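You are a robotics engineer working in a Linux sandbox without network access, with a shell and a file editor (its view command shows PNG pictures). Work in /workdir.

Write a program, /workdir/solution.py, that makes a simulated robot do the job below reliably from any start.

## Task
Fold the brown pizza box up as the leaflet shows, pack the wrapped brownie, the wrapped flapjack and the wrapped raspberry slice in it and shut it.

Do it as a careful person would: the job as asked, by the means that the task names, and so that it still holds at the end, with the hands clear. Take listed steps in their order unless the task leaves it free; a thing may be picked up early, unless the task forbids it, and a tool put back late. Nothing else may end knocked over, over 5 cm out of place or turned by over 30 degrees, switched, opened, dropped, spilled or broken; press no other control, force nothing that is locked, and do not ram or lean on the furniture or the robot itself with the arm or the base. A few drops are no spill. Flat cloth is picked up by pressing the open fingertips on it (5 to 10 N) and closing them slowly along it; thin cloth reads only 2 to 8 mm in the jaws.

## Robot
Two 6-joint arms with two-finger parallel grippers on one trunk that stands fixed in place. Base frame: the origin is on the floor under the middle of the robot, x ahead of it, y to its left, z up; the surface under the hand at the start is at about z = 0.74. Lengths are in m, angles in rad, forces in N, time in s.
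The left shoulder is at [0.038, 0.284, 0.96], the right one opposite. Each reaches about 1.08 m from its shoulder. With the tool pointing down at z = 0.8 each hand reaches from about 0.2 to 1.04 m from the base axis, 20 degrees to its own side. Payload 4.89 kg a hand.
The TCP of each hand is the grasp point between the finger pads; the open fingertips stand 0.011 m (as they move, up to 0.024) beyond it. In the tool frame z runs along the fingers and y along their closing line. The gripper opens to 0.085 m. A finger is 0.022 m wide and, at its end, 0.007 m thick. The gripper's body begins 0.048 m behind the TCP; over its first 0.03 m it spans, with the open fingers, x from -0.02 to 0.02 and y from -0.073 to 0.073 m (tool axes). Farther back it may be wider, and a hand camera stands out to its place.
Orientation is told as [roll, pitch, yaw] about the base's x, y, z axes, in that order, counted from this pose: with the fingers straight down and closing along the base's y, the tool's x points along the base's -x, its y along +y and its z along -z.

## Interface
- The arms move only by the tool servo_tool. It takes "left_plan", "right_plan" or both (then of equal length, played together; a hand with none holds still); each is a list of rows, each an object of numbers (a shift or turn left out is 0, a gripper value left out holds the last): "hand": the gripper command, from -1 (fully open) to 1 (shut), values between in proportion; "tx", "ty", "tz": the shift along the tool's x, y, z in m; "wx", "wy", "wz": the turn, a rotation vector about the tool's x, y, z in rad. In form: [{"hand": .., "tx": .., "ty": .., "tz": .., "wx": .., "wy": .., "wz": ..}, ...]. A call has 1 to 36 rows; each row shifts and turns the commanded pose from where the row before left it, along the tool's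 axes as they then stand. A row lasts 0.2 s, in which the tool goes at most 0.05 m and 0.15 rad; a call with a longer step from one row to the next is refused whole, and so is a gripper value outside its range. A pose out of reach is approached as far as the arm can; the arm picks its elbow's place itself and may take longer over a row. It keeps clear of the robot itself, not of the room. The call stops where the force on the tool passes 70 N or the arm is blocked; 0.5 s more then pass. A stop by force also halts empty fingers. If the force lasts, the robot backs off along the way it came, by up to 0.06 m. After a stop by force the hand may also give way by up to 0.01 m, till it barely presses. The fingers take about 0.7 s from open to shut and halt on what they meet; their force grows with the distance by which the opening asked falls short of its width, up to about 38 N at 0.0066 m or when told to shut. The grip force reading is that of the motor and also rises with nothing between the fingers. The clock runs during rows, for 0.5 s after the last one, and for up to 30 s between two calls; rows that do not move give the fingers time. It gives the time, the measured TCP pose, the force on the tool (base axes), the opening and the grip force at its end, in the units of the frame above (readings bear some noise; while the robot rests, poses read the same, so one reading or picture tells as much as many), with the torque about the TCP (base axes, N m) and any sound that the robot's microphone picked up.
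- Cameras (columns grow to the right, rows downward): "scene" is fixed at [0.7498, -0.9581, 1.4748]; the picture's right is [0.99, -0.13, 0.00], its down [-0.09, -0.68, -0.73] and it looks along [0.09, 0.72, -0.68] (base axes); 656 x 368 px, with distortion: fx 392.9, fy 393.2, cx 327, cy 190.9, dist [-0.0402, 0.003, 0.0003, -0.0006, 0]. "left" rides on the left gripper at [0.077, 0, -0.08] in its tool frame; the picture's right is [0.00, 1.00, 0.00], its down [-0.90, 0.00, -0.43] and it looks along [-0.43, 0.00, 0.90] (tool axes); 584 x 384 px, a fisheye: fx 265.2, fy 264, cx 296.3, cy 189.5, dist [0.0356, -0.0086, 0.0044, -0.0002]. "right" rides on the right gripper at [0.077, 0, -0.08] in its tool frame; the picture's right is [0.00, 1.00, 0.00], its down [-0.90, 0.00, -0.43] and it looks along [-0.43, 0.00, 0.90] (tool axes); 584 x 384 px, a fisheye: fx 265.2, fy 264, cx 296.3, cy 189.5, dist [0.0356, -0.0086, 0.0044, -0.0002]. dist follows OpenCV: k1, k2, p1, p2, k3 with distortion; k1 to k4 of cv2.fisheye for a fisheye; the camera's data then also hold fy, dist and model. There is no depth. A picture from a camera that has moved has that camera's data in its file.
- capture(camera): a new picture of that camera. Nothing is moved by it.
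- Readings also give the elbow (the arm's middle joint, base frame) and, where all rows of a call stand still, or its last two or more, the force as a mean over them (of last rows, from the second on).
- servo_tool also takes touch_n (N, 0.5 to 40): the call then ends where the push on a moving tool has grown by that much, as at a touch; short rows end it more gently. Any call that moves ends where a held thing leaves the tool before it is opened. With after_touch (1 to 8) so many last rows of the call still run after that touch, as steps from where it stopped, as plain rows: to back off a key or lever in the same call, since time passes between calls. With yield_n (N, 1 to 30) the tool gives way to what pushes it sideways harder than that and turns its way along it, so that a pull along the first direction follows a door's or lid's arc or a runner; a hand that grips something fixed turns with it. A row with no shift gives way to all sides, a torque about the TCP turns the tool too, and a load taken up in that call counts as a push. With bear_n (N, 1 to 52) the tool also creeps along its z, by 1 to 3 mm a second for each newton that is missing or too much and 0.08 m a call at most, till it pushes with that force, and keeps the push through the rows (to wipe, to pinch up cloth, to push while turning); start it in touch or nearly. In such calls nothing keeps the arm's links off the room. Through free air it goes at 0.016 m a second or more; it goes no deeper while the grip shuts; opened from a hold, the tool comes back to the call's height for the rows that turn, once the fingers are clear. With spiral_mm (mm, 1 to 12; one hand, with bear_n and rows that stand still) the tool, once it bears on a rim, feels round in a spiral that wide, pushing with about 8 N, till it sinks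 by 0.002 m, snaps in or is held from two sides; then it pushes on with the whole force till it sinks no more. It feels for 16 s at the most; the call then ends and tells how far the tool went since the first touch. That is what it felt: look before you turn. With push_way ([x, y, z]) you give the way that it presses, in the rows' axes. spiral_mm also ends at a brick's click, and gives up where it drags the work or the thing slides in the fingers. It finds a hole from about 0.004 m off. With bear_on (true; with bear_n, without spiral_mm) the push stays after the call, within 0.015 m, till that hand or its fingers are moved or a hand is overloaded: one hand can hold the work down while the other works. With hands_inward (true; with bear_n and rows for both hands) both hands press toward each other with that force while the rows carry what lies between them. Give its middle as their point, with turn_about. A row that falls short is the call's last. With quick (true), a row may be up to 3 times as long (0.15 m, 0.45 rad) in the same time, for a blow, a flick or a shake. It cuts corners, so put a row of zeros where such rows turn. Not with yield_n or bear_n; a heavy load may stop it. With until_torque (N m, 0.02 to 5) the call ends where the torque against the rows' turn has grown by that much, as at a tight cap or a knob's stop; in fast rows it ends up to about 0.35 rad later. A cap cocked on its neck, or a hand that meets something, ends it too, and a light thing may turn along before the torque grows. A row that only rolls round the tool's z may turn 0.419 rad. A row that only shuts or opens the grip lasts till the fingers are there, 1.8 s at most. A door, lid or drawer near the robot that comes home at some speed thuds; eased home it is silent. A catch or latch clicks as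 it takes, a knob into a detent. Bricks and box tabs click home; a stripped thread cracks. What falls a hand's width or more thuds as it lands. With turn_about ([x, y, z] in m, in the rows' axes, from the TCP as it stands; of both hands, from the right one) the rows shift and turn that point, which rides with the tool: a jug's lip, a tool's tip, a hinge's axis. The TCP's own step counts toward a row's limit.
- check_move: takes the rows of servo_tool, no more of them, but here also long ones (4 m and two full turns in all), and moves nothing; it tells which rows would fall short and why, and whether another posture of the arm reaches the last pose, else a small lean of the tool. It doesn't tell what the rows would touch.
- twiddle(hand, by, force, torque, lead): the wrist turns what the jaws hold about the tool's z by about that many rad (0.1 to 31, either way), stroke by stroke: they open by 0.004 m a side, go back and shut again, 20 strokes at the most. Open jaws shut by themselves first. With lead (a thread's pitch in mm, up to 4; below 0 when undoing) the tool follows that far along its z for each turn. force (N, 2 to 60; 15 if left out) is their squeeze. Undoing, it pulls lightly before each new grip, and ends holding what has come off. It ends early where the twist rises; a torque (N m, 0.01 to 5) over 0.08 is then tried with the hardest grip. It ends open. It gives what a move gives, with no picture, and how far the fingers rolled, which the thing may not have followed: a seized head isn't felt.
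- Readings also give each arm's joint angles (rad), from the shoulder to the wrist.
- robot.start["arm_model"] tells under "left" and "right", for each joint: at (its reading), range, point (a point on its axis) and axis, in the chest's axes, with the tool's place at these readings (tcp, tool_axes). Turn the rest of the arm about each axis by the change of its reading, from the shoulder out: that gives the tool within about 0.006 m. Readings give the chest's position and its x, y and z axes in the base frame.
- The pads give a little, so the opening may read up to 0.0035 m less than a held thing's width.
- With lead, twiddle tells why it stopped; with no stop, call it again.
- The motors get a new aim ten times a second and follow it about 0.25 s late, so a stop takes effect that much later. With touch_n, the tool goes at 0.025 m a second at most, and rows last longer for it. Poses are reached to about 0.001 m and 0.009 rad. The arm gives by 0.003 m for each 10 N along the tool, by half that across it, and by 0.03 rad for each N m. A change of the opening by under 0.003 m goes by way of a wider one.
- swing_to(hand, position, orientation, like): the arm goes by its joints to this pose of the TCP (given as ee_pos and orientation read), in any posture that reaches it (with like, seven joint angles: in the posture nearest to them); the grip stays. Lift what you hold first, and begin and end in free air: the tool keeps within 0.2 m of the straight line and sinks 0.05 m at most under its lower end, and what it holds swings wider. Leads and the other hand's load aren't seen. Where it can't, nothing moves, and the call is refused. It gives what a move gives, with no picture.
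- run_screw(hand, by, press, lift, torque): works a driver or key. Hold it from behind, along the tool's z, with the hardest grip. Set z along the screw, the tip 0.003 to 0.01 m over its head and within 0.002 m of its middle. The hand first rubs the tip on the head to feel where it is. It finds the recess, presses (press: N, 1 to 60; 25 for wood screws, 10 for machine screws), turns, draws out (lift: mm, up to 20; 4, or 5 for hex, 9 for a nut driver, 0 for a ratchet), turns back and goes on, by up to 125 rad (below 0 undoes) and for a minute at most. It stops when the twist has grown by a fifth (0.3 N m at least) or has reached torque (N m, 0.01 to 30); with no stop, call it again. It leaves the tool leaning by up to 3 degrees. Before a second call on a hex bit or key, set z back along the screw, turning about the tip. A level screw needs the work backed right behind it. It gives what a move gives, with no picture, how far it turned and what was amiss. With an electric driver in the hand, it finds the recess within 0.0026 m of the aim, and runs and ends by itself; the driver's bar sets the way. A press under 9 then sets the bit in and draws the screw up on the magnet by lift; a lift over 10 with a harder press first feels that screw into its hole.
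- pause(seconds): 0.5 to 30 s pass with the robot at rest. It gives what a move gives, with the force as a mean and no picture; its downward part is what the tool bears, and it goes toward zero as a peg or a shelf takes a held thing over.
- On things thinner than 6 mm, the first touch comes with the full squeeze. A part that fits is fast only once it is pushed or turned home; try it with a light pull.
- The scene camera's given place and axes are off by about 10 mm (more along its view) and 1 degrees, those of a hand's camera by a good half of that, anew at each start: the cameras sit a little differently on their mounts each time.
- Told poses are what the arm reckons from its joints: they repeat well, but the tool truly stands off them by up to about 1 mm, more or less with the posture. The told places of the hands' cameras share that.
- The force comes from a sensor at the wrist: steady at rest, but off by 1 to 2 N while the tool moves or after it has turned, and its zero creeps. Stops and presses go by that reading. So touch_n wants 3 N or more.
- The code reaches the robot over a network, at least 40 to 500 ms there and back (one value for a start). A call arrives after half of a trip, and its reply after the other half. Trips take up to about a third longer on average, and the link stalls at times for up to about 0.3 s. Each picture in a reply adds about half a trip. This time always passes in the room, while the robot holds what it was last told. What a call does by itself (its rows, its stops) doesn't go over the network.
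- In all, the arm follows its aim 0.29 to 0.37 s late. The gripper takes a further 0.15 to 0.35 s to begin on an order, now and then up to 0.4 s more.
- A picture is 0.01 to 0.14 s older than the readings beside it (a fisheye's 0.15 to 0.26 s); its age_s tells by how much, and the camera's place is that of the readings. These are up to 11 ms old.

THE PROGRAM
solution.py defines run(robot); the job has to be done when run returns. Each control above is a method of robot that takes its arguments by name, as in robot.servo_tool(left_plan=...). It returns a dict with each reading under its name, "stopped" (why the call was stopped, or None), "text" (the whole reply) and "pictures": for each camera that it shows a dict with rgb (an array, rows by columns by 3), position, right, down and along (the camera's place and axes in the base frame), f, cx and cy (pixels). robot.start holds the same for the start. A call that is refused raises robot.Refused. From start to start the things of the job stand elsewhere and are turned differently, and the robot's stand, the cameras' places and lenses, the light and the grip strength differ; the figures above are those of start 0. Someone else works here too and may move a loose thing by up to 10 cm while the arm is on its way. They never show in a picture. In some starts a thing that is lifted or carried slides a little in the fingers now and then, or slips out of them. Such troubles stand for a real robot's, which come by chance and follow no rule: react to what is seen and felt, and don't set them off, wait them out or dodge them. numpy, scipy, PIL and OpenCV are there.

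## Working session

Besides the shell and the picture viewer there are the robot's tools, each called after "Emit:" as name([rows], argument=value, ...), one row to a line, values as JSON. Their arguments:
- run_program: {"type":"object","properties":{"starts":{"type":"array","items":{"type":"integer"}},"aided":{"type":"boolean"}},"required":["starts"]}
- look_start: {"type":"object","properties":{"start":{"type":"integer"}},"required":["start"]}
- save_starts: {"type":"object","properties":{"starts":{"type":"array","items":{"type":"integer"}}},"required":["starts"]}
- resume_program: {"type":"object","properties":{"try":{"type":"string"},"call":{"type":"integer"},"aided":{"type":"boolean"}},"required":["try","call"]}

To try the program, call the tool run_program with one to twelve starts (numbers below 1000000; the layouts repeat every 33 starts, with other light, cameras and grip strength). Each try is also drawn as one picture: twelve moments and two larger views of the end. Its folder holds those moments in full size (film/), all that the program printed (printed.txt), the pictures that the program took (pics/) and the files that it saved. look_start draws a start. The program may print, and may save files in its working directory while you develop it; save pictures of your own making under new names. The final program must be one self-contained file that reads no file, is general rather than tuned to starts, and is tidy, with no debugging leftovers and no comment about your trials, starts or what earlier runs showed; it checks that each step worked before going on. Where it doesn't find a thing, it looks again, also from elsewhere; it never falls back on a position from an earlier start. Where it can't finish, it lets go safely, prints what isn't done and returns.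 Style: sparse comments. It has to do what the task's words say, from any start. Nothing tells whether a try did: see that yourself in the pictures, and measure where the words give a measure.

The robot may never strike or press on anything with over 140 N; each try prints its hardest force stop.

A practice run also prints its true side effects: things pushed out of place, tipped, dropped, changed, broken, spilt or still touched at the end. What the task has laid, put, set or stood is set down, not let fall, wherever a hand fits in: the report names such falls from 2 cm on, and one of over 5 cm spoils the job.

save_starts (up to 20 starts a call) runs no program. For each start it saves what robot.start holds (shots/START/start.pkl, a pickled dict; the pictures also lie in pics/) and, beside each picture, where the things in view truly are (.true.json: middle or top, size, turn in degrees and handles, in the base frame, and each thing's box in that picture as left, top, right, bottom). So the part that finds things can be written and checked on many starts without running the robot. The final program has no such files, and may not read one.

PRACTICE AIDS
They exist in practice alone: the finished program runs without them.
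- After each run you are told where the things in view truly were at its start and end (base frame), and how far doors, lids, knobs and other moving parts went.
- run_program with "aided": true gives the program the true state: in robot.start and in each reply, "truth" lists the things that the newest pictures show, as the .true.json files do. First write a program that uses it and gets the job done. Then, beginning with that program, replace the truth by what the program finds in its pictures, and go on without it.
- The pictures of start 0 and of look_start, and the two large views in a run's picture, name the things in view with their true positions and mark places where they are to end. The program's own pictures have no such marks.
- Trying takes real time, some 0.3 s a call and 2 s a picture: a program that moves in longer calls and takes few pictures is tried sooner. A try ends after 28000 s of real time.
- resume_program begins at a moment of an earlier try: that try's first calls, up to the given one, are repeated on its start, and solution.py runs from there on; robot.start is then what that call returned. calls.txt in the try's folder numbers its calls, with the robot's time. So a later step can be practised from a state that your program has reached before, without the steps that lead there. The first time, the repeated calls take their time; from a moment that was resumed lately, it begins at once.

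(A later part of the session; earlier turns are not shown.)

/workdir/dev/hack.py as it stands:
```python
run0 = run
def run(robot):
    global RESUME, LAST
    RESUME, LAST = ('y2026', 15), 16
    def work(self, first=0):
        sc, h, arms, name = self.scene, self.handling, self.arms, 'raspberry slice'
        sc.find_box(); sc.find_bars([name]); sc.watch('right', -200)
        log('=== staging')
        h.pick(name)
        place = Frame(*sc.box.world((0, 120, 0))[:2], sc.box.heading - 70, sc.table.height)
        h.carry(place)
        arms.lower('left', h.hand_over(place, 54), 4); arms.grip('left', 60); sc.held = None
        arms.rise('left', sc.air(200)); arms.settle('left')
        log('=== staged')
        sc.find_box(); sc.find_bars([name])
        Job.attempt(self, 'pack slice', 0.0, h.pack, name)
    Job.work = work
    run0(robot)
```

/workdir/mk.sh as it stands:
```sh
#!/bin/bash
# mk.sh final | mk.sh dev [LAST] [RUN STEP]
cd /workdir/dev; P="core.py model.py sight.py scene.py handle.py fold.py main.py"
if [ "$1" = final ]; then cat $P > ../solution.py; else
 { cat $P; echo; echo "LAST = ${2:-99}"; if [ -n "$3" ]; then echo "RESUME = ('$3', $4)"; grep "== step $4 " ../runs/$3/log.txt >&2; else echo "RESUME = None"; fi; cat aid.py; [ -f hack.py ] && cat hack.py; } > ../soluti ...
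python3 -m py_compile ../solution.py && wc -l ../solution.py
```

```bash
cd /workdir && cp sol_066.py solution.py; sed -n '/=== staging/,$p' $(ls -d runs/073*)/log.txt | grep -v "overlook\|park.go\|watch\|settle" | cut -c1-170 | head -120
```

```text
=== staging
#482 836s loosen.unprop.travel L(170.7,-74.4,93.0) F(2,-3,1) w0
#483 837s loosen.unprop.travel L(169.3,-74.8,92.7) F(2,-3,1) w0
#484 839s loosen.unprop.lower L(169.4,-75.1,62.7) F(-0,-0,-0) w0
#485 842s loosen.unprop.shift L(93.0,-70.1,62.2) F(-0,-0,0) w0 rasp=(775,-63,754)176/t0
#486 843s loosen.rise.shift L(92.8,-69.9,87.2) F(-1,-0,-1) w0
#488 847s loosen.go.travel L(5.3,-61.3,189.6) F(-2,2,-1) w85
#489 847s loosen.go.travel L(5.5,-60.6,188.4) F(-1,2,-1) w85
#491 848s pick.loosen.look p491_l
   bar rasp [776. -63.] -4 err [ 1.1 -0.4] -0.2
#492 851s pick.travel L(-8.4,-51.4,84.8) F(-2,2,-1) w64
#494 852s pick.look p494_l
   bar rasp [777. -63.] -4 err [ 2.4 -0.2] 0.1
#495 854s pick.travel L(7.3,-52.2,62.1) F(-2,3,-1) w47
#496 857s pick.lower L(7.0,-52.4,18.7) F(-0,-0,1) w47 stop 10 (left hand): the force on the tool changed by as much as was asked;
#497 859s pick.grip L(7.0,-52.0,18.5) F(1,0,2) w40 flap=(743,-10,754)-180/t0 rasp=(775,-63,754)175/t0
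#498 862s carry.travel L(-9.4,147.0,78.8) F(1,-4,1) w40 rasp=(742,115,814)109/t1
#499 863s carry.travel L(-9.8,145.7,79.4) F(1,-3,2) w40 rasp=(742,113,815)109/t1
#500 864s carry.look.wait rasp=(741,113,815)109/t1
#501 864s carry.look p501_l
#502 865s carry.travel L(-6.7,136.5,79.5) F(0,-4,2) w40 rasp=(744,104,815)109/t1
#503 866s carry.look.wait rasp=(745,104,815)109/t1
#504 866s carry.look p504_l
#505 868s lower L(-5.7,136.2,69.3) F(0,1,0) w40 box=(745,-9,741)-1/t0 rasp=(745,104,805)109/t1 stop 4 (left hand): the force on the tool changed by as much as was asked; 
#506 870s grip L(-5.7,136.3,72.7) F(1,0,0) w59 brow=(745,42,754)180/t0 rasp=(743,122,783)111/t35
#507 871s rise.shift L(-6.5,136.3,181.0) F(-0,1,-0) w59
=== staged
   fit n2 (742.9,-8.5)-0.1 q0.81 s0.21 err [-2.1  0.5] 0.9
   bar rasp [755. 117.] 121 err [12.4 -5.1] 10.2
#520 890s loosen.unprop.travel L(55.2,52.1,88.5) F(0,3,-1) w0
#521 891s loosen.unprop.travel L(56.6,52.8,88.6) F(0,2,-1) w0
#522 893s loosen.unprop.lower L(57.0,52.8,58.4) F(0,0,0) w0
#523 896s loosen.unprop.shift L(28.7,100.3,58.3) F(-0,-1,1) w0 rasp=(735,146,776)108/t28
#524 897s loosen.rise.shift L(27.4,101.2,85.4) F(-1,-0,-0) w0
#526 900s loosen.go.travel L(-37.3,161.9,189.3) F(0,0,-1) w85
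#528 901s pick.loosen.look p528_l
   bar rasp [748. 145.] 122 err [12.6 -0.8] 14.2
#529 904s clear.pick.travel L(4.6,153.5,84.8) F(-0,-1,2) w63
#531 906s clear.pick.look p531_l
   bar rasp [741. 134.] 110 err [  6.  -12.4] 1.9
#532 908s loosen.unprop.travel L(26.9,61.9,89.1) F(0,-1,1) w0
#533 909s loosen.unprop.travel L(27.3,62.0,87.6) F(-1,-0,0) w0
#534 911s loosen.unprop.lower L(27.2,62.0,57.7) F(1,-1,0) w0
#535 914s loosen.unprop.shift L(11.7,106.1,57.3) F(-1,-0,0) w0 rasp=(736,150,751)109/t0
#536 914s loosen.rise.shift L(11.1,106.3,84.3) F(-1,0,-1) w0
#538 918s loosen.go.travel L(-44.9,182.6,189.6) F(0,0,-2) w85
#539 919s loosen.go.travel L(-44.0,181.9,188.3) F(-1,1,-1) w85
#541 920s pick.loosen.look p541_l
   bar rasp [735. 149.] 110 err [-1. -1.] 0.7
#542 923s clear.pick.travel L(-7.7,156.8,84.5) F(0,-1,1) w63
#543 924s clear.pick.travel L(-8.5,157.1,84.6) F(-0,-1,2) w63
#545 925s clear.pick.look p545_l
   bar rasp [736. 149.] 109 err [ 0.3 -1.3] 0.2
#546 927s clear.pick.travel L(-7.3,157.2,61.6) F(-1,-1,1) w63
#547 930s clear.pick.lower L(-6.7,157.3,14.6) F(-0,-1,0) w63
#548 932s clear.pick.grip L(-6.6,157.3,10.5) F(0,-0,0) w40
#549 935s put_aside.carry.travel L(-115.2,418.0,79.2) F(1,-1,0) w40 rasp=(629,411,819)90/t0
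#550 936s put_aside.carry.travel L(-113.8,418.3,80.0) F(1,-1,0) w40 rasp=(630,411,820)90/t0
#552 937s put_aside.carry.look p552_l
#553 941s put_aside.set_down.lower L(-113.4,418.3,10.6) F(0,-0,1) w40 rasp=(631,411,751)90/t0 stop 15 (left hand): the force on the tool changed by as much as was asked;
#554 942s put_aside.set_down.grip L(-113.4,418.3,13.2) F(-0,-1,-0) w56 rasp=(630,411,751)90/t0
#555 944s set_down.rise.shift L(-114.0,418.1,89.9) F(-0,-1,-1) w56
   fit n2 (743.0,-8.7)-0.1 q0.97 s0.19 err [-2.   0.3] 0.9
#566 962s pack.pick.travel L(-115.5,417.7,84.9) F(-0,-1,-0) w64
#567 963s pack.pick.travel L(-114.2,418.9,84.9) F(-1,-1,-1) w64
#569 964s pack.pick.look p569_l
   bar rasp [630. 410.] 90 err [ 0. -1.] -0.0
#570 966s pack.pick.travel L(-113.9,418.8,61.8) F(1,-1,-0) w64
#571 968s pack.pick.lower L(-114.6,419.4,14.6) F(0,-0,-1) w64
#572 971s pack.pick.grip L(-114.5,419.4,10.2) F(0,-0,-1) w40 rasp=(629,411,751)90/t0
#573 975s pack.carry.travel L(1.9,-57.2,83.9) F(-1,4,-4) w40 rasp=(745,-66,824)180/t0
#574 977s pack.carry.travel L(-0.2,-59.7,82.5) F(-1,5,-4) w40 rasp=(742,-68,823)180/t0
#576 978s pack.carry.look p576_l
#578 979s pack.check.look p578_l
#579 979s pack.check.look p579_r
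   fit n2 (744.5,-8.3)-0.6 q0.92 s0.23 err [-0.5  0.7] 0.4
#580 981s pack.carry.travel L(-0.1,-59.3,82.3) F(-2,4,-3) w40 rasp=(744,-68,823)179/t0
#582 982s pack.carry.look p582_l
#583 986s pack.set_down.lower L(0.5,-59.6,13.4) F(-1,1,0) w40 box=(745,-10,741)-1/t0 rasp=(744,-68,754)179/t0 stop 15 (left hand): the force on the tool changed by as muc
#584 988s pack.set_down.grip L(-0.3,-59.0,14.2) F(1,0,0) w46 rasp=(743,-67,754)179/t0
#585 989s set_down.rise.shift L(-0.7,-60.3,87.0) F(-0,0,-1) w46
#587 991s pack.travel L(-0.0,-58.7,129.7) F(1,-1,-0) w85
#589 992s pack.look p589_l
   bar rasp [744. -68.] -0 err [ 1.5 -0.6] 0.6
END {'box': '(745,-10,741)-1/t0', 'brow': '(745,42,754)180/t0', 'flap': '(743,-10,754)-180/t0', 'rasp': '(743,-67,754)179/t0', 'LBE': '90', 'RBE': '90', 'BW': '0', 'LS': 
```

```bash
cd /workdir && mv dev/hack.py tmp/hack4.py && ./mk.sh final && awk 'length>120' solution.py | wc -l && grep -c "hack\|truth\|RESUME" solution.py; python3 -m pyflakes solution.py 2>&1 | head; cp solution.py sol_074.py; diff sol_066.py solution.py
```

```text
1489 ../solution.py
0
0
python3.13: No module named pyflakes
781a782,789
> def fingertip(spot):
>     """The left hand's pose for the shut fingers at a height over the spot; far out it has to lean."""
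>     lean = np.interp(stretch(spot), [0.87, 0.97, 1.0, 1.03, 1.05], [0, 20, 30, 40, 46])
>     inward = direction(SHOULDER - spot[:2]) % 360
>     corner = 11 * np.array([*-unit(inward) * unit(lean)[0] * min(lean / 10, 1), unit(lean)[1]])
>     return lambda z: Frame(*spot[:2], 0, spot[2]).pose(corner + UP * z, inward, lean * unit(inward))
> 
> 
799a808,814
>     def prop(self, bar):
>         """How far along the bar a wall stands under it; None if none does."""
>         card = card_points(self.scene.angles)
>         tops = bar.local(self.scene.box.world(card[card[:, 2] > WALL - 10]))
>         under = tops[np.all(np.abs(tops[:, :2]) < BAR[:2] / 2 - 6, 1), 0]
>         return np.median(under) if len(under) else None
> 
802,804c817,825
<         bar, tree, best = self.scene.bars[name], self.obstacles(name, above=6), (1.5, None)
<         for along in (0, -14, 14, -28, 28) + (-42, 42) * self.in_tray(bar):
<             for gap in (64, 56, 50):
---
>         bar, tree = self.scene.bars[name], self.obstacles(name, above=6)
>         if self.prop(bar) is not None:
>             return None
>         inside = self.in_tray(bar)
>         best = -np.inf if inside else 1.5, None
>         for along in (0, -14, 14, -28, 28) + (-42, 42) * inside:
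>             middle = bar.world((along, 0, 0))
>             off = abs(self.scene.box.local(middle)[0] if inside else along)
>             for gap in (64, 56, 50) + (47,) * inside:
807,808c828,829
<                 score = min(room, (gap - BAR[1]) / 2) - 0.1 * min(abs(along), 30)
<                 if score > best[0] and stretch(bar.world((along, 0, 0))) < REACH:
---
>                 score = min(room, (gap - BAR[1]) / 2) - 0.1 * off
>                 if score > best[0] and stretch(middle) < REACH:
813c834
<         """Press on a bar and slide it to where it can be gripped."""
---
>         """Press on a bar and slide it to where it can be gripped; gives that place."""
827,831c848
<         spot = spots[np.argmin(stretch(spots) if stretch(bar.origin) > 1.0 else [1, 0, 1])]
<         lean = np.interp(stretch(spot), [0.87, 0.97, 1.0, 1.03, 1.05], [0, 20, 30, 40, 46])
<         inward = direction(SHOULDER - spot[:2]) % 360
<         corner = 11 * np.array([*-unit(inward) * unit(lean)[0] * min(lean / 10, 1), unit(lean)[1]])
<         pose = lambda z: Frame(*spot[:2], 0, spot[2]).pose(corner + UP * z, inward, lean * unit(inward))
---
>         pose = fingertip(spots[np.argmin(stretch(spots) if stretch(bar.origin) > 1.0 else [1, 0, 1])])
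835a853,869
>         return bar.origin + best[1]
> 
>     def unprop(self, name):
>         """Push the raised end of a bar back over the wall that it leans on; gives about where it will lie."""
>         scene, arms, bar = self.scene, self.arms, self.scene.bars[name]
>         wall = self.prop(bar)
>         end = np.copysign(85, wall)
>         pose = fingertip(bar.world((end, 0, WALL + 7)))
>         arms.travel("left", pose(30), scene.air(135))
>         if arms.lower("left", pose(0), 5) < 4:
>             arms.shift("left", MM * (wall - 1.1 * end) * bar.axes[:, 0], step=0.01, touch_n=8)
>         return bar.world((-end / 2, 0, 0))
> 
>     def loosen(self, name):
>         """Move a bar that cannot be gripped as it lies, and find it again."""
>         scene, arms = self.scene, self.arms
>         place = self.draw(name) if self.prop(scene.bars[name]) is None else self.unprop(name)
838c872
<         scene.go("left", *(bar.origin + best[1])[:2] - [0.03, 0], 0.2, (-12, 0))
---
>         scene.go("left", *place[:2] - [0.03, 0], 0.2, (-12, 0))
847c881
<                 self.draw(name)
---
>                 self.loosen(name)
864c898,899
<             if arms.lower("left", (*bar.pose((along, 0, base + GRIP_HEIGHT), turn, gap=BAR[1])[:2], gap)) < 4:
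---
>             short = arms.lower("left", (*bar.pose((along, 0, base + GRIP_HEIGHT), turn, gap=BAR[1])[:2], gap))
>             if short < 4 + base:
```

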